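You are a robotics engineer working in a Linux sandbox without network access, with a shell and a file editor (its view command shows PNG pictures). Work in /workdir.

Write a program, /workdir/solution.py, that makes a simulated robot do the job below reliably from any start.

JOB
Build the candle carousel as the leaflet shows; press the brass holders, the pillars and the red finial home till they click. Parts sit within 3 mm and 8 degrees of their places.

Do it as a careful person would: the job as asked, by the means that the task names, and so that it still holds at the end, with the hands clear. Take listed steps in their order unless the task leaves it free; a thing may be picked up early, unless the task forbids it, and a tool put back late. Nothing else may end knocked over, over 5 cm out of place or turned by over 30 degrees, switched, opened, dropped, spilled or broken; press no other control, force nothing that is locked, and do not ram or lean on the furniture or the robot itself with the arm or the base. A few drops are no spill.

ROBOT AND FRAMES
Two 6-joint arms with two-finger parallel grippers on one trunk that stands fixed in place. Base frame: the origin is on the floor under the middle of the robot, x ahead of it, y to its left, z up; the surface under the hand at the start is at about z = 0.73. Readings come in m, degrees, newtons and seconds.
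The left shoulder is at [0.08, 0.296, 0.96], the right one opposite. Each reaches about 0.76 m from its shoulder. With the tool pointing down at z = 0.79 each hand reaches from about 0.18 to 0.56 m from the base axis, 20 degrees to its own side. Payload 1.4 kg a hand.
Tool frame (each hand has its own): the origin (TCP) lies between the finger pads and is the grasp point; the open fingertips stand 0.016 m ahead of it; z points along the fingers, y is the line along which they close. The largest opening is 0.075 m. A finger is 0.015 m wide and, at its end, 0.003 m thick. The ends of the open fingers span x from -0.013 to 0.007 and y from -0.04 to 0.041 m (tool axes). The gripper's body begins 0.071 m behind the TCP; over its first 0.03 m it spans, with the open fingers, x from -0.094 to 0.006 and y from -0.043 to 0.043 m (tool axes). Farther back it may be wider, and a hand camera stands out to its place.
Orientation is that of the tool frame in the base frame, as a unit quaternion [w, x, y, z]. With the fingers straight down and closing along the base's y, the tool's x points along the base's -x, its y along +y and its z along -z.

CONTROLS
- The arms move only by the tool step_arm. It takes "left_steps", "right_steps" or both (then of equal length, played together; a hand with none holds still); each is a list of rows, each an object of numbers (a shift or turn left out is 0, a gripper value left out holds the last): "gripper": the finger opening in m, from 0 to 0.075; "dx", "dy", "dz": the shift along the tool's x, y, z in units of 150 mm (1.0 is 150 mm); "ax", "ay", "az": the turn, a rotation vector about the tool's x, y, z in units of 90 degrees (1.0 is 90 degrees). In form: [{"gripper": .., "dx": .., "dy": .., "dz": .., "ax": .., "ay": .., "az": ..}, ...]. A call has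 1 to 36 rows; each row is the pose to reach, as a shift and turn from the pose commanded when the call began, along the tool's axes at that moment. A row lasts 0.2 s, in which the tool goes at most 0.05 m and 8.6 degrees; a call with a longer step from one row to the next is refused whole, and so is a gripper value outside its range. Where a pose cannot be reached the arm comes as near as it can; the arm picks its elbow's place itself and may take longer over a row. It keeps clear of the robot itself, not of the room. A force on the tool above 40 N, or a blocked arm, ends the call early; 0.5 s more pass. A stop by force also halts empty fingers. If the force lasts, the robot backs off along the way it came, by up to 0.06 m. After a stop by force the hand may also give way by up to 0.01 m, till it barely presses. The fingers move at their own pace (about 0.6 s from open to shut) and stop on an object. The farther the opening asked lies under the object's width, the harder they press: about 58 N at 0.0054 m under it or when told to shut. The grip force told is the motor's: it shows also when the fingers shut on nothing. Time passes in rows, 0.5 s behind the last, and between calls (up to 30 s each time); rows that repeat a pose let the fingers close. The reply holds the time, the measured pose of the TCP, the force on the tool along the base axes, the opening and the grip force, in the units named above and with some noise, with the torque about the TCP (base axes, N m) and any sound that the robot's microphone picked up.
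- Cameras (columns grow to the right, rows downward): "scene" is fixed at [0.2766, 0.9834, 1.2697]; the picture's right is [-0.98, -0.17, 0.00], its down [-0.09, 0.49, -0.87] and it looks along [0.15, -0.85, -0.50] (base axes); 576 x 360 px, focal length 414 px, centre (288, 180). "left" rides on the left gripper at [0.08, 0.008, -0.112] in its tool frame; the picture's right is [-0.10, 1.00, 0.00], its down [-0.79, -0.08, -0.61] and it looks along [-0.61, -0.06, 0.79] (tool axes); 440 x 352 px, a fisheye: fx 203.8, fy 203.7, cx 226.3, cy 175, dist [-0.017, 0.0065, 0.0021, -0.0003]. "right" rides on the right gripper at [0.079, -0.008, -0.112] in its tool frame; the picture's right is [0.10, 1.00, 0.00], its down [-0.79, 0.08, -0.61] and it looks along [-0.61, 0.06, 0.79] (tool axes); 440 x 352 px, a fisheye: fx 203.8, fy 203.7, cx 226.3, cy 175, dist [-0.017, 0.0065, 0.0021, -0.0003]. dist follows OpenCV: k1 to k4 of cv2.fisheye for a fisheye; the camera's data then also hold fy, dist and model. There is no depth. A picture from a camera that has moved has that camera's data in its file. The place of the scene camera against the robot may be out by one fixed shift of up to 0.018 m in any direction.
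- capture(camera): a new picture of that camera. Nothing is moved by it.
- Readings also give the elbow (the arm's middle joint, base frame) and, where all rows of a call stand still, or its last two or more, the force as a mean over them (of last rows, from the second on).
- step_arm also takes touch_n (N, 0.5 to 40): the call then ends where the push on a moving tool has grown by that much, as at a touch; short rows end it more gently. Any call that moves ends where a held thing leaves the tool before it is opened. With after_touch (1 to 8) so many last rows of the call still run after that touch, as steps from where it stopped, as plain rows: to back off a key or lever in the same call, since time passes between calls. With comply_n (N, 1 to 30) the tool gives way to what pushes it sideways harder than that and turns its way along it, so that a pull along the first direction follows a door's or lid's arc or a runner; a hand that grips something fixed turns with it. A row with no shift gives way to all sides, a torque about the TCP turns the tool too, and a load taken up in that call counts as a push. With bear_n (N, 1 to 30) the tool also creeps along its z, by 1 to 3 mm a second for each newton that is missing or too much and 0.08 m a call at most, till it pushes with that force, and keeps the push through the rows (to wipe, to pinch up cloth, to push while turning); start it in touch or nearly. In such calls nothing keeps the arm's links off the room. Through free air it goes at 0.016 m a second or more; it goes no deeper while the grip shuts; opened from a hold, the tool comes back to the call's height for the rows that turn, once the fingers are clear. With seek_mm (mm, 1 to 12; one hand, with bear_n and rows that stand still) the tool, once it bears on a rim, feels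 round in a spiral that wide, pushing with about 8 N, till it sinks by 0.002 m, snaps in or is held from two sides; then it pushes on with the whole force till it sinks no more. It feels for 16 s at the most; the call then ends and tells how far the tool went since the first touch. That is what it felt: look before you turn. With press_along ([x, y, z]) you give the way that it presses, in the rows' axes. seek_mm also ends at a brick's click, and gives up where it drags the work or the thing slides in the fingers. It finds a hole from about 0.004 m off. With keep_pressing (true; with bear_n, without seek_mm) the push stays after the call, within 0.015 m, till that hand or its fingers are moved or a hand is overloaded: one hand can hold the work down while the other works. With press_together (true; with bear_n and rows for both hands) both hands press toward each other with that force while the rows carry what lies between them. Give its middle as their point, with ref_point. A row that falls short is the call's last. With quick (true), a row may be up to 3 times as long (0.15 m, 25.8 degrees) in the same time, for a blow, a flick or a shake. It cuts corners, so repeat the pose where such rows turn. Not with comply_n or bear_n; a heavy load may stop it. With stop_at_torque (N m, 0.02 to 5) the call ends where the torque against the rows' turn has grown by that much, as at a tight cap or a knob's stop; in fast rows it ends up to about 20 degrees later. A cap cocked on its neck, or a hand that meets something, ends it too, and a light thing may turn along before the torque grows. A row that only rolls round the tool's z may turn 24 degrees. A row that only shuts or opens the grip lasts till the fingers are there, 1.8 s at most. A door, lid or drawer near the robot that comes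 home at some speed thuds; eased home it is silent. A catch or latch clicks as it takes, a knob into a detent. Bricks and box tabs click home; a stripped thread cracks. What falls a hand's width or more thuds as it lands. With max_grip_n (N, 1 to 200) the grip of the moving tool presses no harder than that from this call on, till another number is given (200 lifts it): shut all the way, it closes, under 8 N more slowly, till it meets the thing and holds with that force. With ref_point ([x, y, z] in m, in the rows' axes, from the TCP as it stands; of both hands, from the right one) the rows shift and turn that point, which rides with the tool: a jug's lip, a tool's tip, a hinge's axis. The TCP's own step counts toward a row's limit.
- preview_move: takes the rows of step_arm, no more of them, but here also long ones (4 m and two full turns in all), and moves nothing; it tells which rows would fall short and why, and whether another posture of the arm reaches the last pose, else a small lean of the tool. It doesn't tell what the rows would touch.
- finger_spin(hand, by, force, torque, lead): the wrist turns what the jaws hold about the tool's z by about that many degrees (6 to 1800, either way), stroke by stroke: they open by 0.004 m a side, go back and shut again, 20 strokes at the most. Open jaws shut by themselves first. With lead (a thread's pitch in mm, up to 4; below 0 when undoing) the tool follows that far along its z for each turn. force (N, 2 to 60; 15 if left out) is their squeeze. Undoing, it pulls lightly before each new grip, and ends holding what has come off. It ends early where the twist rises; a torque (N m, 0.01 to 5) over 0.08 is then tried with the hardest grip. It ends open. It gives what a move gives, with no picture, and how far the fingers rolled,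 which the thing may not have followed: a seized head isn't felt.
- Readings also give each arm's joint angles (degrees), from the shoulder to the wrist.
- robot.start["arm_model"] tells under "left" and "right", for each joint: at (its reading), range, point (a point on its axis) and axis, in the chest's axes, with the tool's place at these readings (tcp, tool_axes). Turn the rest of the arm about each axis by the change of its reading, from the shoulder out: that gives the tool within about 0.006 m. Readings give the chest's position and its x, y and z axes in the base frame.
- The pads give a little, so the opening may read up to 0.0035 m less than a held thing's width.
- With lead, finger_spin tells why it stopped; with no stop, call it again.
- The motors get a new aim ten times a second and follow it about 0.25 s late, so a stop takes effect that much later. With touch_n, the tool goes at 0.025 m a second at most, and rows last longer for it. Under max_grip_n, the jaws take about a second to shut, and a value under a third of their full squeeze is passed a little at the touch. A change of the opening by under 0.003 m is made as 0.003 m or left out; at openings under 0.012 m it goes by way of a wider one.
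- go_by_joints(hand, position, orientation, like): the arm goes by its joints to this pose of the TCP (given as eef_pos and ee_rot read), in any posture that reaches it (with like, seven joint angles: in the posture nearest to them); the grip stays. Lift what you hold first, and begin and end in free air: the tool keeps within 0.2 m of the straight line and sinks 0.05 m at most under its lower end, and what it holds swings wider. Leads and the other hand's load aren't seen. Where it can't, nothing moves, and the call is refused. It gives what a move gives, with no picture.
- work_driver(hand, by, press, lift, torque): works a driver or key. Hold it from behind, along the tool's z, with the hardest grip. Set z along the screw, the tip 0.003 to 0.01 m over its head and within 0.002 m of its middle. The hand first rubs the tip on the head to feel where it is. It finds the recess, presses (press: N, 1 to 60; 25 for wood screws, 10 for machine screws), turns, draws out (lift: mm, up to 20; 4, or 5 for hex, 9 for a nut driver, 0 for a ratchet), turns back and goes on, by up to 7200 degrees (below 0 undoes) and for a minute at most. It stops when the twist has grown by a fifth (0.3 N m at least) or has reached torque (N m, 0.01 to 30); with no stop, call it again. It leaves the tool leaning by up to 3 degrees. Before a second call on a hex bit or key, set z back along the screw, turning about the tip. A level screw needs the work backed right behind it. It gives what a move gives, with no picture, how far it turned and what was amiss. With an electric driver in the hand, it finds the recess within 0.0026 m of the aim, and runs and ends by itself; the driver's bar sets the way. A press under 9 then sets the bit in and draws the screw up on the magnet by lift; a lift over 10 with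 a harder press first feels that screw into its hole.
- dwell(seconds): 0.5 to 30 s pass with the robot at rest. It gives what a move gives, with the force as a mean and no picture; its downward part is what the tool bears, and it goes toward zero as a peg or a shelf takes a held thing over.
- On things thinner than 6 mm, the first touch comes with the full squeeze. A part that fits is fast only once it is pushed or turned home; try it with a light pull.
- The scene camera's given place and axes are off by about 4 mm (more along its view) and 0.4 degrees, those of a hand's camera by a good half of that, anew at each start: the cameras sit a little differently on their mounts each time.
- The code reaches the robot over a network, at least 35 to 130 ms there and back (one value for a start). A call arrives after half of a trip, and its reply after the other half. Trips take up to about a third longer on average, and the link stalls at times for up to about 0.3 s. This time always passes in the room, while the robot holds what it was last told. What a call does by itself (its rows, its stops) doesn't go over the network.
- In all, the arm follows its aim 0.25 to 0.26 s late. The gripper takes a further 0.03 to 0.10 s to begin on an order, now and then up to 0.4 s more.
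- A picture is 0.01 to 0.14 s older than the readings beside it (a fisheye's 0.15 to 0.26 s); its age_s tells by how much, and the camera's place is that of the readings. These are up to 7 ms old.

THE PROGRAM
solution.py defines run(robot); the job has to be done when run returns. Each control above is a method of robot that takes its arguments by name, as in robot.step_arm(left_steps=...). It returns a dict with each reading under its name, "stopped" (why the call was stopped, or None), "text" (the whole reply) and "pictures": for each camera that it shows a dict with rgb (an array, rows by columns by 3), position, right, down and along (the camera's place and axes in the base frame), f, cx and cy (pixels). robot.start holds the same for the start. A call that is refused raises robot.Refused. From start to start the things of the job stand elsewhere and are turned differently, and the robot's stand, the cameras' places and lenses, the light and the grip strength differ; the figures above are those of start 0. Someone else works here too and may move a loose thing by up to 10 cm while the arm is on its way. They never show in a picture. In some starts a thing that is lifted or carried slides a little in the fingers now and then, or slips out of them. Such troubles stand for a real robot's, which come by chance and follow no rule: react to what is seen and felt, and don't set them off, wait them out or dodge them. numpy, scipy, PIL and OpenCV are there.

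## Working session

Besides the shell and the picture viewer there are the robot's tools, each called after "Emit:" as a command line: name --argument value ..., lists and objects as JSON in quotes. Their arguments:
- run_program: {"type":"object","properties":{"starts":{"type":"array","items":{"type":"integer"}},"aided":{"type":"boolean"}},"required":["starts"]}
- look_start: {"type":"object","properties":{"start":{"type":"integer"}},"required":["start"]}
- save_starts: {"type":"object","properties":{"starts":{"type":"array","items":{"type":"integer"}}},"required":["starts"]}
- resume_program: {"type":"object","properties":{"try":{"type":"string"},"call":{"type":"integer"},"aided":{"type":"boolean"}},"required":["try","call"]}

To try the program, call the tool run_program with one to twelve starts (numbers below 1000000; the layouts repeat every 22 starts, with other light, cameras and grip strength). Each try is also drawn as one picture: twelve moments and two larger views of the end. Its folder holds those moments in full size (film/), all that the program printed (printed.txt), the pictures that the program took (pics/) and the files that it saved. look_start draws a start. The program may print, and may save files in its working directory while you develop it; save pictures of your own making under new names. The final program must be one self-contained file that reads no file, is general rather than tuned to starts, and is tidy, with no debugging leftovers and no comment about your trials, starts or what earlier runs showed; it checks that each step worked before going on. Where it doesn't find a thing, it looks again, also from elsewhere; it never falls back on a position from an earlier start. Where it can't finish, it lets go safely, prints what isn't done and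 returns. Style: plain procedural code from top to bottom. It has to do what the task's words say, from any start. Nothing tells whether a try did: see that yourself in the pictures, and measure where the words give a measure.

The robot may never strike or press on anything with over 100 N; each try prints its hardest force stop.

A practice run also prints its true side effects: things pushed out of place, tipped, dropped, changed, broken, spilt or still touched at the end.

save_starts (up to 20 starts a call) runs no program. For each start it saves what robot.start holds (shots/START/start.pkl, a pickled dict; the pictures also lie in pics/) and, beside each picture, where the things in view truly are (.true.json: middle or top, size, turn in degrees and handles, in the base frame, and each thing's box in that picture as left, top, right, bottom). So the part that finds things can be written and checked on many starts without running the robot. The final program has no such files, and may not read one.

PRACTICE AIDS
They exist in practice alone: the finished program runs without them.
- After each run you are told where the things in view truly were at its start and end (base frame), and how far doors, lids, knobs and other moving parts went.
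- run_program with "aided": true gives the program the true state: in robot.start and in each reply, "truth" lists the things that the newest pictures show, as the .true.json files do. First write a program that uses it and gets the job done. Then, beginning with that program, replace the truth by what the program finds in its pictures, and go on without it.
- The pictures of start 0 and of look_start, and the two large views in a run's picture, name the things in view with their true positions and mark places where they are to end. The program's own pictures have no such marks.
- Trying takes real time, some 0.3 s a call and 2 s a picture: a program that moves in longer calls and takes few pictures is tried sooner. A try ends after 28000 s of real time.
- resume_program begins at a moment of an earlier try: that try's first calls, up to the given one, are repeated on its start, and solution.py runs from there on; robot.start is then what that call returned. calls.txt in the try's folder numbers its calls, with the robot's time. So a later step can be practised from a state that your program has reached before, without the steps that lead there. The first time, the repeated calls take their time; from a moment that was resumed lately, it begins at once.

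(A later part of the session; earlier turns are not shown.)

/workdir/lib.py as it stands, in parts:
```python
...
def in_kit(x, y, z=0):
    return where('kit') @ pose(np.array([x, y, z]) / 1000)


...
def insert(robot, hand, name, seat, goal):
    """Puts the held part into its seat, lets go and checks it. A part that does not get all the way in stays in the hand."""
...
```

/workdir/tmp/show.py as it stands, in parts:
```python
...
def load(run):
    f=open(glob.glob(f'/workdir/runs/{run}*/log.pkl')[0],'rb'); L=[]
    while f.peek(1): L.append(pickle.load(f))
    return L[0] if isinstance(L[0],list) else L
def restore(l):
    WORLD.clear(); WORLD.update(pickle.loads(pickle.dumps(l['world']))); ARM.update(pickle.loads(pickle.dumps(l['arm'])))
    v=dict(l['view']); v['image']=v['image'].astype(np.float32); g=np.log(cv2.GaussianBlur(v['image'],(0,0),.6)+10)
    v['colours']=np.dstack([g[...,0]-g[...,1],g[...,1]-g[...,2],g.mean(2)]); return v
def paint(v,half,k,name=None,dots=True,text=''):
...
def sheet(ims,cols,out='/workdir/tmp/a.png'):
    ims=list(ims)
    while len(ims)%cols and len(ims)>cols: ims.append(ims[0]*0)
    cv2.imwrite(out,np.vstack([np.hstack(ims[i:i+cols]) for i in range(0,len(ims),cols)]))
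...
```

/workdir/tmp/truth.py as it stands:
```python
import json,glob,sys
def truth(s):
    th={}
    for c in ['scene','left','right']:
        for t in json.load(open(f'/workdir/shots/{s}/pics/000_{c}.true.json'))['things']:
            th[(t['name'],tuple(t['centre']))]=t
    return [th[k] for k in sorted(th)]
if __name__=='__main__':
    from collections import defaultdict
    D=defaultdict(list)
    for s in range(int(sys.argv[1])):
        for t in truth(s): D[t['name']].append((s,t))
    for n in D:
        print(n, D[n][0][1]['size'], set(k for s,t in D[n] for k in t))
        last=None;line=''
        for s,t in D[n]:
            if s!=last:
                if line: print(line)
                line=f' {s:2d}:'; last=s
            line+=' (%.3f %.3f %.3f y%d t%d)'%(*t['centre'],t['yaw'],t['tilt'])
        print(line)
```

```bash
cd /workdir && cat src/80_plan.py src/87_turn.py src/90_run.py
```

```text
# ---------------------------------------------------------------- choosing how to hold a part

PAD = np.array([-.002, 0, .008])
# in mm: the width between the pads, the opening to come and go with, the places along the part to hold it by, and how deep it sits in its seat
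GRIPS = {'holder': (21.4, 40, (21, 24), 9), 'pillar': (17.6, 32, (62, 82, 117), 11), 'turntable': (7, 32, (100, 130), 23.5),
         'fir': (26, 39, (20, 24), 7), 'candle': (14, 28, (38, 48), 16), 'crossbar': (25, 36, (-68, -26, 0, 18, 26, 68), 58),
         'fan': (30, 44, (27, 30), 40), 'finial': (19.6, 33, (9, 12, 15), 9)}
# the rests on which a part may be laid down for a new grip
LAYS = {'holder': (42, 105), 'fir': (90,), 'finial': (0, 90), 'candle': (90,), 'pillar': (90,), 'turntable': (29,), 'fan': (0,), 'crossbar': (0,)}
REGRIP = 1.6  # the cost of laying a part down for a better grip
TUMBLE = 12  # the cost of laying it down anyhow, to see how it comes to rest


def likes(kind):
    """The turns about its axis that leave a part alike."""
    return spin(2, np.radians(range(0, 360, {'turntable': 120, 'crossbar': 180}.get(kind, 10))))


@functools.cache
def holds(kind):
    """The ways to hold a part, as tool poses in its frame."""
    width, _, places, _ = GRIPS[kind]
    if kind == 'crossbar':
        return np.array([pose((0, y / 1000, .005)) @ spin(1, np.radians(across)) @ pointing(np.zeros(3), 90, along) @ pose(-PAD - UP * less)
                         for y in places for along in range(-32, 49, 8) for across in (0, 12, -12, 18, -18, 22, -22, 25, -25, 28, -28, 31, -31)
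                         for less in (.002, .004, .0065)[:2 if across else 3]])
    yaws, shallow, palm = (range(0, 120, 12), (0,), .015) if kind == 'turntable' else ((0,), (0, .003), .004)
    limit = 175 if kind in ('finial', 'fir') else 119
    G = np.array([pointing(UP * s / 1000, yaw, tilt) @ pose(-PAD - UP * less) for s in places for tilt in range(-limit, limit + 1, 7) for yaw in yaws for less in shallow])
    balls = hand_balls(width / 1000)
    X = apply(G, balls[:, :3]).reshape(-1, 3)
    gap = np.min([distance(body, X) for body in SHAPES[kind] if 'profile' in body], 0).reshape(len(G), -1) - balls[:, 3]
    by_flange = [pointing(UP * .0107, 0, tilt) @ pose(-PAD) for tilt in range(-175, 180, 10) if kind == 'holder' and abs(tilt) > 50]
    return np.array([*G[(gap > np.where(balls[:, 2] < -.07, palm, -.0007)).all(1)], *by_flange])


def awkward(kind, G):
    """How ill the holds G suit the seating of a part. The crossbar may tip over between pads that do not lie flat on its sides."""
    lean, roll = np.degrees(np.arctan2(-G[:, 2, 0], -G[:, 2, 2])), np.abs(G[:, 2, 1])
    pad = apply(G, PAD[None])[:, 0]
    loose = 80 * np.abs(pad[:, 2] - .005) + (pad[:, 1] / .08) ** 2 + 2.5 * (roll > .1) + 4 * (roll > .45) if kind == 'crossbar' else 80 * norm(pad[:, :2])
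    return (lean / np.where(lean > 0, 50, 32)) ** 2 + (roll / .45) ** 2 + (norm(pad) / .14) ** 2 + loose


def backed(T, length):
    return T @ pose((0, 0, -length))


def opening_for(name):
    return GRIPS[WORLD[name]['kind']][1] / 1000 - .0015 * min(WORLD[name]['boldness'], 3)


def strain(hand, name, T, rise):
    """How tight it is for the open hand to reach the tool poses T along its fingers, and to rise from them; infinite where it cannot."""
    shape, T, boldness = T.shape[:-2], T.reshape(-1, 4, 4), WORLD[name]['boldness']
    give = min(boldness, 3)
    cost, live = np.full(len(T), np.inf), np.nonzero(T[:, 2, 2] < -.2)[0]
    live = live[leeway(inverse(hand, T[live])) + give > 2]
    T = T[live]
    Q = inverse(hand, np.array([T, backed(T, .02), backed(T, .05), pose(UP * rise / 2) @ T, pose(UP * rise) @ T]))
    slack, gap = leeway(Q).min(0) + give, np.full(len(live), .015)
    scene = obstacles(hand, [name], False) + arm_bodies(OTHER[hand], inverse(OTHER[hand], parking(OTHER[hand])[0]), WIDE, -8)
    balls = hand_balls(opening_for(name))
    for q in Q:
        good = (slack > 2) & (gap > .0005)
        gap[good] = np.minimum(gap[good], room(hand, q[good], balls, scene, .007 - .002 * give, .015) + .0008 * min(boldness, 6))
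    good = (slack > 2) & (gap > .0005)
    stretch = np.maximum(62 - np.degrees(Q[0, good, 2]), 0) / 25
    cost[live[good]] = (.003 / (gap[good] + .001)) ** 2 + (4 / slack[good]) ** 2 + stretch ** 2
    return cost.reshape(shape)


def seating(hand, name, G, seats):
    """For each hold: the cost of the best way to seat the part, and the part's pose then."""
    kind = WORLD[name]['kind']
    goals = (np.array(seats)[:, None] @ likes(kind)).reshape(-1, 4, 4)
    cost = 2 * strain(hand, name, goals @ G[:, None], GRIPS[kind][3] / 1000 + .014) + .4 * angle(goals[:, :3, 2], goals[0, :3, 2])
    return cost.min(1) + awkward(kind, G), goals[cost.argmin(1)]


def free_rests(name, G=None, n=3000):
    """Poses in which the part could lie on the mat, clear of all else; given a hold, those in which that hold points down."""
    kind, headings = WORLD[name]['kind'], RNG.uniform(-180, 180, n)
    if G is None:
        R, lift = spin(2, np.radians(headings)) @ spin(1, np.radians(RNG.choice(LAYS[kind], n))), 0
    else:
        R, lift = pointing(np.zeros(3), headings / 3, RNG.uniform(0, 35, n)) @ pose(R=G[:3, :3].T), RNG.uniform(0, .012, n)
    T = where('kit') @ pose(np.column_stack([RNG.uniform(-.16, .05, n), RNG.uniform(-.36, .36, n), resting(kind, R[:, :3, :3]) + lift])) @ R
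    balls = load_balls(kind)
    X = apply(T, balls[:, :3]).reshape(-1, 3)
    gap = np.min([distance(b, X) for b in bodies(('seen', 'solid'), [name]) if b['colour'] != 'mat'], 0).reshape(n, -1) - balls[:, 3]
    on_mat = (np.abs(apply(inv(where('kit')), X)[:, :2] + [.02, 0]) < [.16, .39]).all(1).reshape(n, -1)
    gap = np.minimum(gap.min(1), .018) * on_mat.all(1)
    order = np.argsort(-gap, kind='stable')[:max(45000 // len(holds(kind)), 40)]
    return T[order[gap[order] > .008]]


def laying(hand, name, G, rests):
    """The cost of the hand at each rest with each hold, and the part's pose then. The crossbar may be set on its edge, to fall flat."""
    kind = WORLD[name]['kind']
    goals = rests[:, None] @ spin(2, np.radians([0, 120, 240] if kind == 'turntable' else [0, 180]))
    if kind == 'crossbar':
        goals = np.hstack([goals @ pose(UP * .012 * abs(np.sin(a))) @ spin(1, a) for a in np.radians([0, 14, -14, 28, -28])])
    cost = strain(hand, name, goals @ G[:, None, None], .03) + .02 * angle(goals[..., :3, 2], goals[:, :1, :3, 2]) * (kind == 'crossbar')
    return cost.min(2), goals[np.arange(len(rests)), cost.argmin(2)]


def detours(name, seats):
    """Rests for the part, each with the cost of seating it from there."""
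    rests, G = free_rests(name), holds(WORLD[name]['kind'])
    G = G[np.abs(G[:, 2, 1]) < .1]
    direct, at_rest = [np.concatenate([costs(hand, name, G, goals)[0] for hand in SIDE]) for costs, goals in ((seating, seats), (laying, rests))]
    onward = direct
    for _ in range(2):
        values = (at_rest + onward[:, None]).min(0) + REGRIP
        onward = np.minimum(direct, (at_rest + values).min(1))
    return rests[np.isfinite(values)], values[np.isfinite(values)]


def choose(hand, name, G, seats, detour):
    """For each hold: the cost of the rest of the work, the pose to bring the part to, and whether that is its seat."""
    cost, goals = seating(hand, name, G, seats)
    if detour is None or not len(detour[0]):
        return cost, goals, np.full(len(G), True)
    lay, poses = laying(hand, name, G, detour[0])
    best, ways = (lay + detour[1]).argmin(1), np.arange(len(G))
    via = lay[ways, best] + detour[1][best]
    return np.minimum(cost, via), np.where((cost <= via)[:, None, None], goals, poses[ways, best]), cost <= via


def plan(name, seats, detour=None):
    """The best way to take a loose part: its cost, the hand and the tool's pose."""
    kind, options = WORLD[name]['kind'], [(np.inf, None, None)]
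    for hand in SIDE:
        T = where(name) @ likes(kind) @ holds(kind)[:, None]
        taking = strain(hand, name, T, .04)
        for tried in TRIED.get(name, ()):
            taking += 1.5 * np.exp(-(angle(T[..., :3, 1] * np.sign(T[..., :3, 1] @ tried[:3, 1])[..., None], tried[:3, 1]) + angle(T[..., :3, 2], tried[:3, 2])) / 25)
        ways = np.nonzero(np.isfinite(taking.min(1)))[0]
        if len(ways):
            cost = taking[ways].min(1) + np.minimum(choose(hand, name, holds(kind)[ways], seats, detour)[0], TUMBLE)
            way = ways[cost.argmin()]
            options.append((cost.min(), hand, T[way, taking[way].argmin()]))
    return min(options, key=lambda option: option[0])


# ---------------------------------------------------------------- turning the turntable

def azimuth(point):
    """Degrees about the spindle, from the side that faces the robot."""
    x, y = where('turntable')[:2, 3] - point[:2]
    return np.degrees(np.arctan2(y, x))


def strokes(wanted):
    """Ways to turn the turntable by its spindle, best first: the hand, its poses and the turn they give."""
    foot, yaws, found = where('turntable')[:3, 3], np.arange(-70, 71, 5) * np.sign(wanted), []
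    for hand in SIDE:
        for lean in (25, 35, 45, 55):
            T = pointing(foot + UP * .133, yaws, lean) @ pose(-PAD + UP * .002)
            cost = strain(hand, 'turntable', T, .005)
            for count in range(2, min(int(round(abs(wanted) / 5)), 24) + 1):
                for first in range(len(yaws) - count):
                    worst = cost[first:first + count + 1].max()
                    if worst < 3:
                        found.append((worst - count / 8, hand, T[first:first + count + 1], 5 * count * np.sign(wanted)))
    return [way[1:] for way in sorted(found, key=lambda way: way[0])]


def turn_spindle(robot, hand, T, turned):
    """One stroke: takes the spindle lightly at the first of the poses T and lets go at the last."""
    make_room(robot, hand)
    if not go(robot, hand, backed(T[0], .05), WIDE):
        return False
    follow_turntable([look(robot, hand, bare=True)])
    top = apply(where('turntable'), UP * .133) - where('turntable')[:3, 3]
    start = pose(.6 * top * [1, 1, 0]) @ T[0]
    glide(robot, hand, start, opening=.04)
    settle(robot, hand, PAD, apply(start, PAD), np.array([.0025, .0025, .004]), 2)
    grip(robot, hand, 0, 5)
    say('  spindle', hand, 'opening %.1f' % (ARM[hand]['opening'] * 1000), 'F', ARM[hand]['force'])  #D
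    if holding(hand, 'turntable'):
        foot, before = pose(where('turntable')[:3, 3]), where(hand)
        arc = foot @ spin(2, np.radians(np.linspace(0, turned, len(T)))) @ inv(foot) @ before
        drive(robot, hand, ease(inverse(hand, arc), .008))
        put('turntable', where('turntable') @ spin(2, change(before, where(hand))[5]))
        say('  turned %.0f' % D(change(before, where(hand))[5]), 'miss', mm(change(arc[-1], where(hand))).round(1), 'F', ARM[hand]['force'])  #D
    grip(robot, hand, .04)
    glide(robot, hand, backed(where(hand), .06), .014)
    grip(robot, hand, WIDE)
    follow_turntable([look(robot, hand, touched=True)])
    rekeep(1)  #D
    return True


def bring_hole(robot):
    """Turns the turntable until an empty hole faces the robot."""
    for _ in range(5):
        at = min([azimuth(seat_pose(seat)[:3, 3]) for seat in free_seats('fir')], key=abs)
        say('  hole at %.0f' % at)  #D
        if abs(at) < 20 or not any(turn_spindle(robot, *way) for way in strokes(-at)[:40:8]):
            return


# ---------------------------------------------------------------- the job

STEPS = {'holder': 4, 'pillar': 2, 'turntable': 1, 'fir': 3, 'candle': 4, 'crossbar': 1, 'fan': 1, 'finial': 1}
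SPINDLE = 6  # mm from the mat to the seated spindle's foot


def free_seats(kind):
    """The seats for this kind of part that are still empty, the farthest from the robot first."""
    seats = {'holder': [('base', (x, y, 11.5)) for x, y in HOLDER_HOLES],
             'pillar': [('base', (x, y, 9)) for x, y in PILLAR_HOLES],
             'turntable': [('base', (0, 0, SPINDLE))],
             'fir': [('turntable', (float(x), float(y), 27)) for x, y in FIR_HOLES],
             'candle': [('base', (x, y, 24.2)) for x, y in HOLDER_HOLES],
             'crossbar': [('base', (0, 0, 135))],
             'fan': [('turntable', (0, 0, 146))],
             'finial': [('turntable', (0, 0, 177))]}[kind]
    taken = [thing['seat'] for thing in WORLD.values() if thing['seated']]
    return sorted([seat for seat in seats if seat not in taken], key=lambda seat: seat_pose(seat)[0, 3] * (1 if kind == 'fir' else -1))


def seat_goals(kind, seat):
    """The poses in which a part may be put into its seat. The turntable may be turned; the crossbar may be rolled, to be within reach."""
    axis, degrees = {'turntable': (2, (-15, 0, 15, 30)), 'crossbar': (1, (0, -3, -6, -9))}.get(kind, (2, (0,)))
    return seat_pose(seat) @ spin(axis, np.radians(degrees))


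def carry(robot, hand, name, seat, goals, detour):
    """Brings the held part to its seat, or to a rest from which it can be taken better."""
    thing = WORLD[name]
    for _ in range(4):
        if WORLD.get(name) is not thing or thing['parent'] != hand:
            return
        if not holding(hand, name):
            break
        make_room(robot, hand)
        square_up(name, where(hand))
        G = inv(thing['T'])[None]
        if thing['seat']:
            cost, goal = seating(hand, name, G, goals)
            insert(robot, hand, name, seat, goal[0] if thing['kind'] == 'crossbar' and np.isfinite(cost[0]) else squared(name, seat, 0))
            continue
        cost, goal, final = choose(hand, name, G, goals, detour)
        if cost[0] > 7:
            cost, goal, final = choose(hand, name, G, goals, detours(name, goals))
        say('  carry', name, 'cost %.1f' % cost[0], 'to seat' if final[0] else 'to rest')  #D
        if not np.isfinite(cost[0]):
            break
        if final[0]:
            insert(robot, hand, name, seat, goal[0])
        elif not lay_down(robot, hand, name, goal[0]):
            detour = detours(name, goals)
    if WORLD.get(name) is thing and thing['parent'] == hand:
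        if thing['seat']:
            leave(robot, hand, name, seat)
        else:
            put_away(robot, hand, name)


def put_away(robot, hand, name):
    """Lays a held part down wherever that is easiest: on one of its rests, else anyhow, else below the hand once that is clear of the base."""
    G = inv(WORLD[name]['T'])
    say('  put away', name, holding(hand, name))  #D
    for hold in (None, G, G) if holding(hand, name) else ():
        cost, goals = laying(hand, name, G[None], free_rests(name, hold))
        for i in np.argsort(cost[0])[:3]:
            if holding(hand, name) and np.isfinite(cost[0, i]) and lay_down(robot, hand, name, goals[0, i]):
                return
    if holding(hand, name):
        any(go(robot, hand, pointing(in_kit(-80, SIDE[hand] * y, 150)[:3, 3], 0, 15)) for y in (260, 220, 300))
        Q = straight(hand, where(hand), raised(where(hand), TABLE - where(hand)[2, 3]), 100)
        free = np.cumprod((room(hand, Q, own_balls(hand), obstacles(hand)) > .001) & (leeway(Q) > 0)).sum()
        drive(robot, hand, ease(np.vstack([ARM[hand]['true'], Q[:free + 1]]), .008))
        let_go(robot, hand, name, None)
    lose(robot, name)


def advance(robot, kind):
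    """One go at seating a part of this kind; tells whether there is a part to go on with."""
    checkpoint(kind)  #D
    loose = [name for name in PARTS if name.split()[0] == kind and not seated(name)]
    names = [name for name in loose if name in WORLD]
    if not names:
        survey(robot)
        return any(name in WORLD for name in loose)
    names = [name for name in names if WORLD[name]['seat']][:1] or names
    if kind == 'fir' and not WORLD[names[0]]['seat']:
        bring_hole(robot)
    seat = WORLD[names[0]]['seat'] or free_seats(kind)[0]
    goals = seat_goals(kind, seat)
    cost, name = min((plan(name, goals)[0], name) for name in names)
    detour = detours(name, goals) if cost > 3.3 and not WORLD[name]['seat'] else None
    if detour is not None:
        cost, name = min((plan(name, goals, detour)[0], name) for name in names)
    say(kind.upper(), name, np.round(seat[1]), 'cost %.1f' % cost)  #D
    if np.isfinite(cost):
        hand = take(robot, name, goals, detour)
        if hand:
            carry(robot, hand, name, seat, goals, detour)
        return True
    for name in names:
        say('  no plan', name, rel(name))  #D
        WORLD[name]['boldness'] += 1
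        if not look_closer(robot, name) and not WORLD[name]['seat']:
            lose(robot, name)
    return True


def assemble(robot):
    """Works on the first step of the leaflet that is not done, for as long as there is hope."""
    goes = {kind: 8 + 5 * count for kind, count in STEPS.items()}
    while kind := next((kind for kind in STEPS if free_seats(kind)), None):
        if goes[kind] <= 0:
            print(f'Stuck at the {kind} step. Not in place:', ', '.join(name for name in PARTS if not seated(name)))
            break
        goes[kind] -= 1 if advance(robot, kind) else 10
    for hand in SIDE:
        park(robot, hand)


def run(robot):
    wake(robot)
    views = [find_kit(robot, hand) for hand in SIDE]
    if not all(views):
        print('Nothing is done: the kit was not found.')
        return
    survey(robot, views)
    assemble(robot)
```

```bash
cd /workdir && sed -n 1,260p src/85_handle.py
```

```text
# ---------------------------------------------------------------- taking a part and laying it down

def holding(hand, name):
    width = GRIPS[WORLD[name]['kind']][0] / 1000
    return max(width - .005, .002) < ARM[hand]['opening'] < width + .011


def raised(T, height):
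    return pose(UP * height) @ T


def in_grip(hand, name, shift, rotation):
    """The covariance of a held part's pose: it slides along the pads, and turns most easily about the line between them."""
    R, arm, turns = where(hand)[:3, :3], np.eye(6), (rotation, 2 * rotation, rotation)
    arm[:3, 3:] = np.cross(np.eye(3), where(name)[:3, 3] - apply(where(hand), PAD)).T
    if WORLD[name]['kind'] == 'crossbar':
        along = unit(np.cross(R[:, 1], np.cross(where(name)[:3, 1], R[:, 1])))
        R, turns = np.column_stack([along, R[:, 1], np.cross(along, R[:, 1])]), (1 if flat(hand) else rotation, 2 * rotation, .7)
    A = arm @ block_diag(R, R)
    return A @ spread((shift, .7, shift), turns) @ A.T


def flat(hand):
    """Whether the pads lie flat on the crossbar's sides."""
    return ARM[hand]['opening'] < .024


def true_up(hand, name):
    """Sets a crossbar that is measured askew between the pads square to them."""
    pad = where(hand) @ pose(PAD)
    R = (inv(pad) @ where(name))[:3, :3]
    axis, square = (R[:, 0], R[:, 0] * [0, 1, 0]) if flat(hand) else (R[:, 1], R[:, 1] * [1, 0, 1])
    if WORLD[name]['kind'] == 'crossbar' and angle(axis, square) > 2.5:
        put(name, pad @ pose(R=aligned(axis, square)) @ inv(pad) @ where(name))


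def standoff(hand, name, T):
    """The pose from which the open hand goes straight to the tool pose T."""
    options = np.array([backed(T, length) for length in (.045, .055, .07, .085, .1)])
    Q = inverse(hand, options)
    gap = room(hand, Q, hand_balls(opening_for(name)), obstacles(hand, other_arm=False))
    return options[np.argmax(np.minimum(gap, .012) - (leeway(Q) < 1) - 1e-4 * np.arange(len(Q)))]


def let_go(robot, hand, name, parent):
    """Opens the fingers and draws them back; the part now rides on its new parent."""
    grip(robot, hand, opening_for(name))
    add(name, where(name), parent)
    glide(robot, hand, standoff(hand, name, where(hand)), .014)


def lose(robot, name):
    """Forgets where a part was, and looks for it."""
    near = middle(name)
    say('LOST', name, rel(name))  #D
    del WORLD[name]
    for hand in SIDE:
        if where(hand)[2, 3] < MAT + .12 and room(hand, ARM[hand]['true'][None], own_balls(hand), obstacles(hand))[0] < .02:
            glide(robot, hand, backed(where(hand), .04), .014)
    return survey(robot, near=near)


def widest(hand, name, T):
    """The widest opening with which the hand can safely come to the tool pose T. It may come nearer to the ground than to other things."""
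    Q = inverse(hand, np.array([backed(T, length) for length in (0, .02, .045)]))
    scene = [dict(body, T=raised(body['T'], -.008 * (body['colour'] in ('mat', 'table')))) for body in obstacles(hand, [name], False)]
    openings = opening_for(name) + np.array([.024, .016, .008, .004, 0])
    gap = np.array([room(hand, Q, hand_balls(opening), scene).min() for opening in openings])
    return openings[np.argmax(gap >= np.minimum(gap[-1] - .0005, (openings - GRIPS[WORLD[name]['kind']][0] / 1000) / 2).clip(max=.01))]


def square_up(name, T):
    """Turns the frame of a round part about its axis until the tool pose T closes along its y."""
    if WORLD[name]['kind'] not in ('crossbar', 'turntable', 'fan'):
        x, y, _ = T[:3, 1] @ where(name)[:3, :3]
        put(name, where(name) @ spin(2, np.arctan2(y, x) - np.pi / 2))


def approach(robot, name, seats, detour):
    """Brings an open hand before a part and has a close look; returns the hand and its pose for the grip, or None."""
    thing, side_looks = WORLD[name], 0
    for _ in range(6):
        cost, hand, T = plan(name, seats, detour)
        say('  plan', name, rel(name), 'cost %.1f' % cost, hand, '' if hand is None else lean_of(inv(where(name)) @ T))  #D
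        if hand is None:
            break
        square_up(name, T)
        hold, before = inv(where(name)) @ T, where(name)
        make_room(robot, hand)
        if not go(robot, hand, standoff(hand, name, T), widest(hand, name, T)):
            TRIED.setdefault(name, []).append(T)
            continue
        view = look(robot, hand, bare=True)
        found = still_there(name, view) or hidden(name, view) or thing['seat']
        if found and thing['lead'] < .15 and not side_looks:
            side_looks, found, hand = 1, look_closer(robot, name), None
        if not found:
            TRIED.setdefault(name, []).append(T)
            lose(robot, name)
            break
        if thing['kind'] in ('turntable', 'crossbar'):
            options = where(name) @ likes(thing['kind']) @ hold
        else:
            options = [pose(where(name)[:3, 3], aligned(before[:3, 2], where(name)[:3, 2]) @ before[:3, :3]) @ hold]
        kept = min(options, key=lambda option: norm(change(T, option)))
        if hand and norm(change(T, kept) * [1, 1, 1, .08, .08, .08]) < .018:
            if strain(hand, name, kept, .04) + min(choose(hand, name, hold[None], seats, detour)[0][0], TUMBLE) < cost + 1:
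                return hand, kept
    return None, None


def regard(hand, name, views):
    """Measures a held part anew, from several guesses at how it has slid or turned between the pads. Returns the share of its edges found."""
    kind, pad = WORLD[name]['kind'], where(hand) @ pose(PAD)
    true_up(hand, name)
    slides = pose(np.outer((0, -.01, -.005, .005, .01, .015, .02), unit(pad[:3, 1] * pad[2, 1] - UP)))
    tips = pad @ spin(1, np.radians([-6, 6] if kind == 'crossbar' and len(views) > 1 else [])) @ inv(pad)
    examine(name, views, np.vstack([slides, tips]) @ where(name), in_grip(hand, name, 2, 2.5))
    before, small = where(name), kind in ('holder', 'fir', 'finial')
    if fit({name: in_grip(hand, name, 1, 1)}, views) < .45 and (small or len(views) > 1):
        turns = np.radians(range(0, 360, 20) if small else (0, -15, 15, -30, 30))
        examine(name, views, pad @ spin(1, turns) @ inv(pad) @ before, in_grip(hand, name, 4, 4))
        if WORLD[name]['lead'] < .04 and angle(before[:3, 2], where(name)[:3, 2]) > 25:
            put(name, before)
    return fit({name: in_grip(hand, name, 1, 1)}, views)


def take(robot, name, seats, detour):
    """Grips a part, and lifts it unless it is already in its seat; returns the hand that has it, or None."""
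    thing = WORLD[name]
    hand, T = approach(robot, name, seats, detour)
    if hand is None:
        return None
    TRIED.setdefault(name, []).append(T)
    hold = inv(where(name)) @ T
    if norm(change(where(hand), standoff(hand, name, T)) * [1, 1, 1, .08, .08, .08]) > .006:
        glide(robot, hand, standoff(hand, name, T), .014)
    glide(robot, hand, backed(T, .002))
    view = look(robot, hand)
    start = where(name)  #D
    share = fit({name: spread((1.5, 1.5, .7), 1.5)}, [view] + thing['views'][:1])
    total, area = cover(name, [view], [evidence(view, (name,))])
    say('  at', name, 'share %.2f cover %.2f' % (share, total / (area + 30)), mm(change(start, where(name))).round(1), 'miss', (apply(inv(T), apply(where(hand), PAD)) - PAD) * 1000)  #D
    if area > 60 and total < 0 and share < .3:
        lose(robot, name)
        return None
    if (apply(inv(T), apply(where(hand), PAD)) - PAD)[2] < -.008:
        glide(robot, hand, standoff(hand, name, T), .014)
        return None
    settle(robot, hand, PAD, apply(where(name) @ hold, PAD), np.full(3, .0016), 3)
    opening = min(ARM[hand]['opening'], WIDE)
    grip(robot, hand, 0)
    if not holding(hand, name):
        say('  MISSED', name, ARM[hand]['opening'])  #D
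        grip(robot, hand, opening)
        lose(robot, name)
        return None
    G = inv(where(hand)) @ where(name)
    G[1, 3] -= apply(G, apply(hold, PAD))[1]
    add(name, where(hand) @ G, hand)
    thing['views'] = []
    if not thing['seat']:
        del TRIED[name]
        thing['boldness'] = 0
        glide(robot, hand, raised(where(hand), .04))
    view = look(robot, hand, touched=bool(thing['seat']))
    if holding(hand, name):
        thing['share'] = regard(hand, name, [view])
    say('  held', name, 'opening %.1f share %.2f' % (ARM[hand]['opening'] * 1000, thing['share']), 'moved', mm(change(G, thing['T'])).round(1), lean_of(inv(thing['T'])))  #D
    rekeep(1)  #D
    return hand


def lay_down(robot, hand, name, goal):
    """Puts the part down at a rest on the mat."""
    if not go(robot, hand, raised(goal @ inv(WORLD[name]['T']), .025)):
        return False
    view = look(robot, hand)
    if not holding(hand, name):
        return False
    regard(hand, name, [view])
    glide(robot, hand, raised(goal @ inv(WORLD[name]['T']), .002), .005)
    low = goal[2, 3] + resting(WORLD[name]['kind'], where(name)[:3, :3]) - resting(WORLD[name]['kind'], goal[:3, :3])
    settle(robot, hand, WORLD[name]['T'][:3, 3], np.r_[where(name)[:2, 3], low + .0005], np.array([.01, .01, .001]), 2)
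    let_go(robot, hand, name, None)
    say('  laid', name, rel(name))  #D
    view = look(robot, hand)
    if not still_there(name, view) and not hidden(name, view):
        lose(robot, name)
    return True


# ---------------------------------------------------------------- seating a part

SNAPS = ('holder', 'pillar', 'finial')
FLEX = np.array([900, 600, 900, 300, 300, 300])


def seat_pose(seat):
    parent, place = seat
    return where(parent) @ pose(np.array(place) / 1000)


def offset(name, seat):
    return apply(inv(seat_pose(seat)), where(name)[:3, 3])


def follow_turntable(views, turning=True, tip=None):
    """The seated turntable turns at a breath, and leans in its bearing as far as the crossbar lets it."""
    T, lean = where('turntable'), .3 if seated('crossbar') else 2.5
    if 'crossbar' in WORLD and threaded('crossbar') and not seated('crossbar'):
        put('turntable', pose(T[:3, 3], aligned(T[:3, 2], middle('crossbar') - T[:3, 3]) @ T[:3, :3]))
        lean = .8
    fit({'turntable': spread((.3, .3, .1), (lean, lean, .1))}, views, wide=True)
    if turning:
        face_holes(views, tip)
        fit({'turntable': spread((.3, .3, .1), (lean / 3, lean / 3, 4))}, views)


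def follow_base(views):
    """Searches more widely for a base that is not where it was."""
    before, share = where('base'), fit({'base': spread((.5, .5, .01), (.01, .01, .3))}, views)
    if share < .3:
        found = [fit({'base': spread((reach, reach, .01), (.01, .01, 5))}, views, wide=True) for reach in (25, 15, 5)][-1]
        say('   BASE share %.2f -> %.2f' % (share, found), mm(change(before, where('base'))).round(1))  #D
        if found < share + .2:
            put('base', before)


def measure(robot, hand, name, seat, touched=False):
    """Measures the held part and its seat with both cameras. A part that shows worse than before may have slid in the fingers."""
    thing, views = WORLD[name], [look(robot, h, touched=touched) for h in (hand, OTHER[hand])]
    if touched:
        follow_base(views)
    true_up(hand, name)
    free = {name: in_grip(hand, name, 1.5, 2.5), 'base': spread((1, 1, .01), (.01, .01, 1.5))}
    if seat[0] == 'turntable' or thing['kind'] == 'crossbar':
        follow_turntable(views, thing['kind'] == 'fir', where(name)[:3, 3] if offset(name, seat)[2] < .005 else None)
        free['turntable'] = spread((.3, .3, .1), (.5, .5, 3))
    free.update({view['hand']: view['cov'] + spread(1.5, .3) for view in views})
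    share = fit(free, views, wide=touched)
    if share < max(.35, thing['share'] - .15) and holding(hand, name):
        regard(hand, name, views)
        share = fit(free, views)
    thing['share'] = share
    rekeep(2)  #D
    say('   measure %.2f' % share, 'off', (offset(name, seat) * 1000).round(1), 'tilt', D((inv(seat_pose(seat)) @ where(name))[:2, 2]).round(1), 'F', ARM[hand]['force'].round(0), 'TT', D(where('turntable')[:2, 2]).round(1) if 'turntable' in free else '', 'yaw %.1f open %.1f' % (D(change(squared(name, seat, 0), where(name))[5]), ARM[hand]['opening'] * 1000) if thing['kind'] == 'crossbar' else '')  #D


def squared(name, seat, height):
    """The part's pose when it is set square above its seat."""
    T, R = seat_pose(seat), where(name)[:3, :3]
    if WORLD[name]['kind'] == 'crossbar':
        R = (where('base') @ spin(1, WORLD[name]['roll']) @ spin(2, np.pi * (R[:, 1] @ where('base')[:3, 1] < 0)))[:3, :3]
    else:
        R = aligned(R[:, 2], T[:3, 2]) @ R
    return pose(apply(T, UP * height), R)


def rims(kind, seat):
```

```bash
cd /workdir && sed -n 260,500p src/85_handle.py
```

```text
def rims(kind, seat):
    """The rims that a part meets on its way down. For each: the seat to aim at, the rim's height above it, the part's points that meet it,
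    and how far these must lie under it to have passed."""
    entry, tip, spindle = GRIPS[kind][3] / 1000, np.zeros((1, 3)), ('turntable', (0, 0, 135 - SPINDLE))
    if kind == 'crossbar':
        return [(spindle, entry, tip, .0055), (spindle, .0185, tip, .0014), (seat, .014, np.array([(x, y, 0) for x, y in PILLAR_HOLES]) / 1000, .003)]
    return [(seat, entry, tip, .0035 if kind == 'fir' else .0022)]


def above(name, rim):
    place, entry, feet, _ = rim
    return apply(inv(seat_pose(place)) @ where(name), feet)[:, 2].max() - entry


def threaded(name):
    return WORLD[name]['kind'] == 'crossbar' and WORLD[name]['seat'] is not None


def rims_passed(name, seat):
    kind = WORLD[name]['kind']
    stages, play = rims(kind, seat), .02 if threaded(name) else .005 if kind in ('fir', 'holder', 'pillar', 'finial') else .009
    return (norm(offset(name, stages[0][0])[:2]) < play) * np.cumprod([above(name, rim) < -rim[3] for rim in stages]).sum()


def aim(robot, hand, name, rim, aside):
    """Sets the part just above a rim, such that a turn of the shoulder alone lands it there."""
    place, entry, feet, _ = rim
    arc = jacobian(hand, ARM[hand]['true'], where(name)[:3, 3])[:3, 1]
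    for _ in range(2):
        targets = apply(squared(name, place, entry), feet) + aside + arc * np.clip(above(name, rim), .001, .005 if len(feet) == 1 else .0015) / arc[2]
        settle(robot, hand, apply(WORLD[name]['T'], feet), targets, np.array([.0004, .0004, .002]) + .0003 * (len(feet) - 1), 3)
    say('   aimed', ((apply(where(name), feet) - arc * above(name, rim) / arc[2] - apply(squared(name, place, entry), feet)) * 1000)[:, :2].round(1).ravel(), 'from %.1f' % (above(name, rim) * 1000))  #D


def loading(hand, q, point):
    """By how much the motors' aims must lead for each newton with which a point of the tool is to press straight down."""
    return -jacobian(hand, q, point)[2] * (1 / STIFFNESS + 1 / FLEX)


def push(robot, hand, name, drop, depth, forces, count, vigour=.2):
    """Lands the part from the height `drop`, then pushes it down by `depth` with a growing force while the wrist wobbles."""
    arm, lag = ARM[hand], friction(hand, ARM[hand]['true'])
    J, load = jacobian(hand, arm['true'], where(name)[:3, 3])[:3], loading(hand, arm['true'], where(name)[:3, 3])
    start, land = arm['q'] + arm['sag'] + JOINT[1] * lag, -JOINT[1] * max(drop, 0) / J[2, 1]
    Q = [start + land * f for f in (0, .25, .5, .75, 1, 1, 1) if drop > 0]
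    if depth > .008:
        sink = inverse(hand, raised(where(hand), -depth)) - arm['true']
        start = start + (1 - JOINT[1]) * lag * np.clip(sink / np.radians(1), -1, 1)
    else:
        ease_of = np.diag([.01, 1, .05, 1, 1, .05])
        sink = ease_of @ J.T @ np.linalg.solve(J @ ease_of @ J.T + 1e-4 * np.eye(3), -UP * depth)
    for i, (f, force) in enumerate(zip(np.linspace(0, 1, count), np.linspace(*forces, count))):
        growth = min(1.5 * f, 1) if drop > 0 else 1
        swing = (lag + growth * (.6 * lag + vigour * min(force, 10) * norm(J.T) / STIFFNESS)) * (i < count - 1)
        twisting = (WORLD[name]['kind'] == 'crossbar') * np.cos(i * 2.1)
        Q.append(start + land + sink * f + force * load + swing * [0, 0, 0, np.cos(i * np.pi / 2), np.sin(i * np.pi / 2), twisting])
    done = command(robot, hand, np.array(Q))
    say('   pushed %.0f N' % forces[1], 'reads', (offset_now(name) * 1000).round(1), 'F', arm['force'].round(0))  #D
    relax(robot, hand)
    return done


def relax(robot, hand):
    """Takes the load off the arm where it is."""
    arm = ARM[hand]
    command(robot, hand, np.linspace(arm['aim'], arm['q'] + arm['sag'] - .5 * JOINT[1] * friction(hand, arm['true']), 4)[1:])


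def within_reach(hand, T):
    q = inverse(hand, T)
    return leeway(q) > -4 and room(hand, q[None], hand_balls(ARM[hand]['opening']), obstacles(hand, other_arm=False))[0] > -.004


def enter(robot, hand, name, seat):
    """Works the part past each rim on its way; tells whether it did. It is never lifted back over a rim."""
    thing, kind, landed = WORLD[name], WORLD[name]['kind'], False
    stages, tries = rims(kind, seat), [0, 0, 0]
    while holding(hand, name) and (stage := rims_passed(name, seat)) < len(stages) and tries[stage] < 6:
        rim, tries[stage], thing['seat'] = stages[stage], tries[stage] + 1, seat if stage else None
        place, entry, _, depth = rim
        vigour = min(.05 + .15 * tries[stage], .7) if kind in ('holder', 'pillar') else .2
        astray = not stage and norm(offset(name, place)[:2]) > .004
        if landed and kind != 'crossbar' and not astray and above(name, rim) < (-.001 if kind == 'fir' else -.0003):
            landed = False
            push(robot, hand, name, 0, .003, (3, 8), 12, (vigour + .2) / 2)
        else:
            if astray and above(name, rim) < .001:
                glide(robot, hand, raised(where(hand), .004 - above(name, rim)))
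            T = squared(name, place, entry + (.001 if stage == 2 else .006)) @ inv(thing['T'])
            if not within_reach(hand, T):
                say('   out of reach', D(inverse(hand, T)).round(), lean_of(inv(thing['T'])))  #D
                break
            glide(robot, hand, T)
            measure(robot, hand, name, seat)
            if rims_passed(name, seat) != stage or not holding(hand, name) or max(above(name, rim), norm(offset(name, place)[:2])) > .014:
                continue
            landed, forces = True, ((0, 1.5), (1, 3), (1, 3))[stage] if kind == 'crossbar' else (1, 4)
            aim(robot, hand, name, rim, RNG.standard_normal(3) * [.0007, .0007, 0] * (tries[stage] > 2))
            push(robot, hand, name, above(name, rim) + .0015, max(depth - .0015, .002), forces, 16, vigour)
            if above(name, rim) > .002:
                thing['share'] = 1
        measure(robot, hand, name, seat, True)
    return holding(hand, name) and rims_passed(name, seat) == len(stages)


def lower(robot, hand, name, seat):
    """Lets an entered part down to its seat, as far as it goes with little force."""
    for attempt in range(1 if WORLD[name]['kind'] == 'crossbar' else 3):
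        height = offset(name, seat)[2]
        if height < .0015 + .0005 * attempt or not holding(hand, name):
            return
        push(robot, hand, name, 0, height, (1, 3 + 2 * attempt), int(8 + 500 * height))
        measure(robot, hand, name, seat, True)


def clicked():
    return any('snap' in sound or 'click' in sound for sound in SOUNDS)


def press(robot, hand, name):
    """Presses harder and harder until the part clicks."""
    WORLD[name]['presses'] += 1
    for forces in ((2, 9), (6, 15), (10, 21), (14, 27), (18, 32))[:3 + WORLD[name]['presses']]:
        if clicked() or not holding(hand, name) or not push(robot, hand, name, 0, .003, forces, 9):
            return


def surroundings(name, seat):
    """Points around the places where a part meets its seat."""
    around = np.array([(x, y, z) for x, y in ((.01, 0), (-.01, 0), (0, .01), (0, -.01)) for z in (.002, .012, .03)])
    stages = rims(WORLD[name]['kind'], seat)
    return apply(seat_pose(seat), np.vstack([around + foot + UP * entry for _, entry, feet, _ in stages[::2] for foot in feet]))


def inspect(robot, hand, name, seat):
    """Measures a part that was let go: it is home, or where it was left. Returns the share of its edges found, and the views."""
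    kind, left, results = WORLD[name]['kind'], WORLD[name]['T'], []
    views = [look(robot, h, touched=True) for h in (hand, OTHER[hand])]
    for home in (True, False)[:1 + (offset(name, seat)[2] > .002)]:
        put(name, squared(name, seat, 0) if home else where(seat[0]) @ left)
        if seat[0] == 'turntable' or kind == 'turntable':
            follow_turntable(views, kind in ('fir', 'turntable'))
        results.append((fit({name: spread((1, 1, 3), 2 if home else 3)}, views, wide=True), where(name)))
    share, T = max(results, key=lambda result: result[0])
    put(name, T)
    rekeep(2)  #D
    say('  SEATED?', name, 'click', clicked(), 'share', *['%.2f' % r[0] for r in results], 'off', (offset(name, seat) * 1000).round(1), 'tilt', D((inv(seat_pose(seat)) @ where(name))[:2, 2]).round(1))  #D
    audit(views)  #D
    return share, views


def missing(name, views):
    """Whether the views plainly show something else where a part should be."""
    total, area = cover(name, views, [evidence(view, (name,)) for view in views])
    return area > 150 and total < -.55 * area


def check_standing(robot, views):
    """Looks again at any fir or candle that no longer shows in its seat, and searches for it if it has fallen."""
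    for name in [name for name in WORLD if WORLD[name]['kind'] in ('fir', 'candle')]:
        if seated(name) and missing(name, views):
            point = middle(name)
            say('  where is', name)  #D
            hand = min(SIDE, key=lambda h: norm(point - SHOULDER[h]))
            make_room(robot, hand)
            watch(robot, hand, point[None], point - where('base')[:3, 3] + [0, 1e-6, 0])
            views = [look(robot, hand, bare=True), look_down(robot, hand, point)]
            if WORLD[name]['kind'] == 'fir':
                follow_turntable(views)
            if missing(name, views):
                lose(robot, name)


def check(robot, hand, name, seat):
    """Finds out whether a part that was let go is home, only part of the way in, or gone."""
    thing, snaps = WORLD[name], WORLD[name]['kind'] in SNAPS
    on_spindle = thing['kind'] in ('crossbar', 'fan') and rims_passed(name, seat)
    share, views = inspect(robot, hand, name, seat)
    if not (snaps and clicked()) and (share < .4 or offset(name, seat)[2] > .0022 or snaps):
        X = surroundings(name, seat)
        watch(robot, OTHER[hand], X, X.mean(0) - (where(hand) @ ARM[hand]['mount'])[:3, 3])
        share, views = inspect(robot, hand, name, seat)
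    home = offset(name, seat)[2] < (.001 if snaps else .0025) and (not snaps or thing['presses'] > 1)
    if snaps and clicked() or on_spindle or share > .28 and norm(offset(name, seat)[:2]) < .008:
        thing.update(seat=seat, seated=home or snaps and clicked(), lead=1)
        if snaps and thing['seated']:
            put(name, squared(name, seat, 0))
    else:
        lose(robot, name)
    check_standing(robot, views)


def leave(robot, hand, name, seat):
    """Lets go of a part in its seat."""
    let_go(robot, hand, name, seat[0])
    WORLD[name]['roll'] = 0
    check(robot, hand, name, seat)


def insert(robot, hand, name, seat, goal):
    """Puts the held part into its seat, lets go and checks it. A part that does not get all the way in stays in the hand."""
    thing, other, kind = WORLD[name], OTHER[hand], WORLD[name]['kind']
    entry, T, X = GRIPS[kind][3] / 1000, goal @ inv(thing['T']), surroundings(name, seat)
    NOW['seat'] = seat  #D
    start = raised(T, entry + (.024 if leeway(inverse(hand, raised(T, entry + .024))) > 2 else .014))
    if not thing['seat'] and not go(robot, hand, start):
        return
    q = inverse(hand, T)
    ahead = [q, q + 7 * loading(hand, q, goal[:3, 3]), inverse(hand, backed(T, .05))]
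    watch(robot, other, X, X.mean(0) - (where(hand) @ ARM[hand]['mount'])[:3, 3], ahead)
    if not holding(hand, name):
        return
    SOUNDS.clear()
    thing.update(share=1, roll=(inv(where('base')) @ goal)[0, 2])
    measure(robot, hand, name, seat, True)
    now = squared(name, seat, 0) @ inv(thing['T'])
    if not rims_passed(name, seat) and norm(change(T, now) * [1, 1, 1, .08, .08, .08]) > .008 and strain(hand, name, now, entry) > 3 + strain(hand, name, T, entry):
        say('  hold changed', lean_of(inv(thing['T'])))  #D
        return
    if not enter(robot, hand, name, seat):
        thing['seat'] = seat if rims_passed(name, seat) else None
        if holding(hand, name) and not thing['seat']:
            glide(robot, hand, raised(where(hand), max(entry + .014 - offset(name, seat)[2], .005)))
        return
    if kind in SNAPS:
        park(robot, other)
        press(robot, hand, name)
    else:
        lower(robot, hand, name, seat)
    leave(robot, hand, name, seat)
```

```bash
cd /workdir && cat tmp/show.py; ls runs/032_start121/ runs/032_start121/film | head -60; ls runs/032_start121/pics | wc -l; grep -n -i 'capture' runs/032_start121/calls.txt | sed -n '1,12p;95,112p' | cut -c1-150
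```

```text
"""show.py run out half zoom idx[:name] ...   crops of logged views with the model's edges; half=0 -> whole picture"""
import sys,pickle,glob; sys.path.insert(0,'/workdir')
from lib import *
def load(run):
    f=open(glob.glob(f'/workdir/runs/{run}*/log.pkl')[0],'rb'); L=[]
    while f.peek(1): L.append(pickle.load(f))
    return L[0] if isinstance(L[0],list) else L
def restore(l):
    WORLD.clear(); WORLD.update(pickle.loads(pickle.dumps(l['world']))); ARM.update(pickle.loads(pickle.dumps(l['arm'])))
    v=dict(l['view']); v['image']=v['image'].astype(np.float32); g=np.log(cv2.GaussianBlur(v['image'],(0,0),.6)+10)
    v['colours']=np.dstack([g[...,0]-g[...,1],g[...,1]-g[...,2],g.mean(2)]); return v
def paint(v,half,k,name=None,dots=True,text=''):
    im=cv2.resize(v['image'].astype(np.uint8)[...,::-1],None,fx=k,fy=k,interpolation=cv2.INTER_CUBIC)
    if dots:
        scene=bodies(VISIBLE); e=edges(v,scene,[i for i,b in enumerate(scene) if b['role']!='backdrop'],2)
        for p in project(v,e['X']): cv2.circle(im,tuple(np.round((p+.5)*k-.5).astype(int)),int(k>3),(255,255,0),-1)
    if half:
        if isinstance(name,str) and name not in WORLD: name=None
        u=project(v,apply(where(name),SHAPES[WORLD[name]['kind']][0]['middle'])) if isinstance(name,str) else project(v,np.array(name)) if name is not None else np.array([226,150])
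        im=cv2.getRectSubPix(im,(int(2*half*k),)*2,tuple((u+.5)*k))
    else: im=im[:int(235*k)]
    im=im[::-1,::-1].copy(); cv2.putText(im,text,(3,12),0,.45,(0,255,255),1); return im
def sheet(ims,cols,out='/workdir/tmp/a.png'):
    ims=list(ims)
    while len(ims)%cols and len(ims)>cols: ims.append(ims[0]*0)
    cv2.imwrite(out,np.vstack([np.hstack(ims[i:i+cols]) for i in range(0,len(ims),cols)]))
if __name__=='__main__':
    L=load(sys.argv[1])
    if len(sys.argv)==2: print([(i,l['tag']) for i,l in enumerate(L)]); sys.exit()
    cols,half,k=int(sys.argv[2]),float(sys.argv[3]),float(sys.argv[4]); ims=[]
    for a in sys.argv[5:]:
        i,_,name=a.partition(':'); dots=not i.endswith('n'); i=int(i.rstrip('n')); v=restore(L[i])
        ims.append(paint(v,half,k,name.replace('_',' ') or None,dots,f"{i} {L[i]['tag']}"))
    sheet(ims,cols)
runs/032_start121/:
calls.txt
film
film.png
log.pkl
moves.pkl
pics
printed.txt
solution.py
state_109.pkl
state_152.pkl
state_238.pkl
state_292.pkl
state_30.pkl
state_334.pkl
state_376.pkl
state_390.pkl
state_431.pkl
state_472.pkl
state_484.pkl
state_521.pkl
state_608.pkl
state_620.pkl
state_632.pkl
state_681.pkl
state_724.pkl
state_768.pkl
state_780.pkl
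trace.txt

runs/032_start121/film:
00_0s.png
01_36s.png
02_110s.png
03_156s.png
04_224s.png
05_369s.png
06_515s.png
07_794s.png
08_930s.png
09_1090s.png
10_1348s.png
11_1515s.png
324
6:6 6.0 s capture
10:10 10.5 s capture
16:16 20.2 s capture
20:20 26.3 s capture
26:26 37.5 s capture
30:30 43.2 s capture
36:36 74.2 s capture
39:39 81.8 s capture
45:45 90.9 s capture
53:53 111.4 s capture
54:54 111.7 s capture
57:57 116.8 s capture
359:359 644.3 s capture
360:360 644.6 s capture
366:366 655.1 s capture
367:367 655.4 s capture
375:375 672.7 s capture
376:376 673.1 s capture
382:382 684.2 s capture
386:386 693.8 s capture
390:390 698.1 s capture
394:394 711.2 s capture
397:397 724.3 s capture
402:402 732.3 s capture
427:427 769.0 s capture
431:431 772.8 s capture
435:435 784.9 s capture
439:439 799.7 s capture
444:444 808.2 s capture
468:468 850.3 s capture
```

```bash
cd /workdir && python tmp/show.py 032_start121 3 45 4.5 2n:turntable 3n:turntable 98n:turntable 100n:turntable 101n:turntable 102n:turntable 2>&1 | tail -3; python - <<'E'
import sys; sys.path.insert(0,'tmp')
from show import *
L=load('032_start121')
for i in (0,1,2,3,4,97,98,99,100,101,102): print(i,L[i]['tag'], 'turntable' in L[i]['world'])
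E
```

```text
0 left False
1 left False
2 right False
3 right False
4 left True
97 right True
98 right True
99 right False
100 right False
101 right True
102 right True
```

```bash
cd /workdir && python - <<'E'
import sys; sys.path.insert(0,'tmp')
from show import *
L=load('032_start121')
ims=[]
for i in (2,3,98,100,101,102):
    v=restore(L[i]); p=in_kit(80,-420,20)[:3,3]
    ims.append(paint(v,50,4,p,False,str(i)))
sheet(ims,3)
E
```

```text
(no output)
```

View /workdir/tmp/a.png

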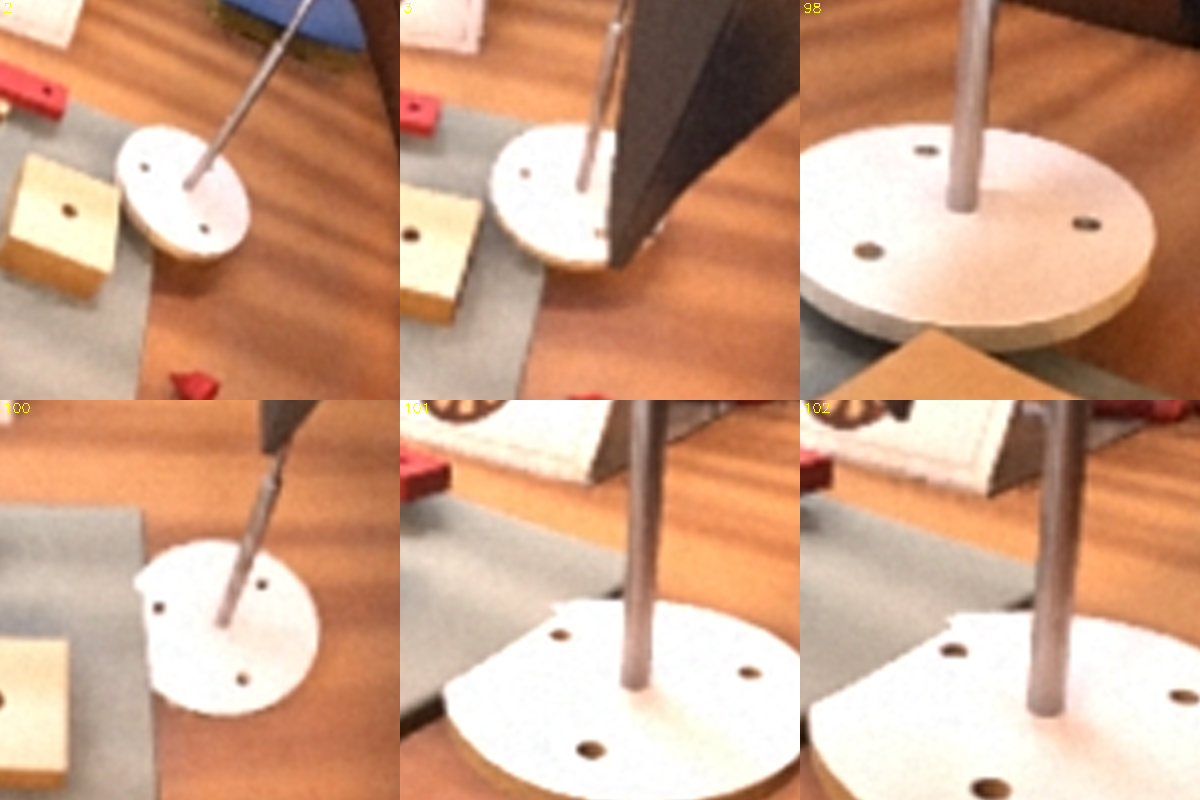

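```bash
cd /workdir && python tmp/show.py 032_start121 2 0 1.5 2 3 98 99 100 101; sed -n 374,392p runs/032_start121/calls.txt | cut -c1-200; cat tmp/st.py | head -30; python tmp/truth.py 11 2>/dev/null | grep -i -A1 turnt | head
```

```text
374 672.6 s dwell
375 672.7 s capture
376 673.1 s capture
377 674.3 s preview_move
378 677.6 s step_arm
379 677.8 s preview_move
380 683.0 s step_arm
381 684.1 s dwell
382 684.2 s capture
383 687.5 s preview_move
384 692.6 s step_arm
385 693.7 s dwell
386 693.8 s capture
387 694.2 s preview_move
388 696.9 s step_arm
389 698.0 s dwell
390 698.1 s capture
391 703.3 s preview_move
392 709.9 s step_arm
import sys,pickle,glob; sys.path.insert(0,'/workdir/tmp')
from show import *
np.set_printoptions(precision=3,suppress=True,linewidth=200)
run,t0,t1=sys.argv[1],float(sys.argv[2]),float(sys.argv[3])
for h in SIDE: ARM[h]=dict(error=np.zeros(20))
for m in pickle.load(open(glob.glob(f'/workdir/runs/{run}*/moves.pkl')[0],'rb')):
    if t0<=m['t']<=t1: print('%.0f'%m['t'],m['hand'],m['tags'],np.degrees(m['q1']).round(),forward(m['hand'],m['q1'])[:3,3])
white turntable [0.096, 0.096, 0.186] {'size', 'centre', 'tilt', 'foot_top_z', 'yaw', 'name', 'box'}
  0: (0.518 -0.279 0.812 y79 t42)
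```

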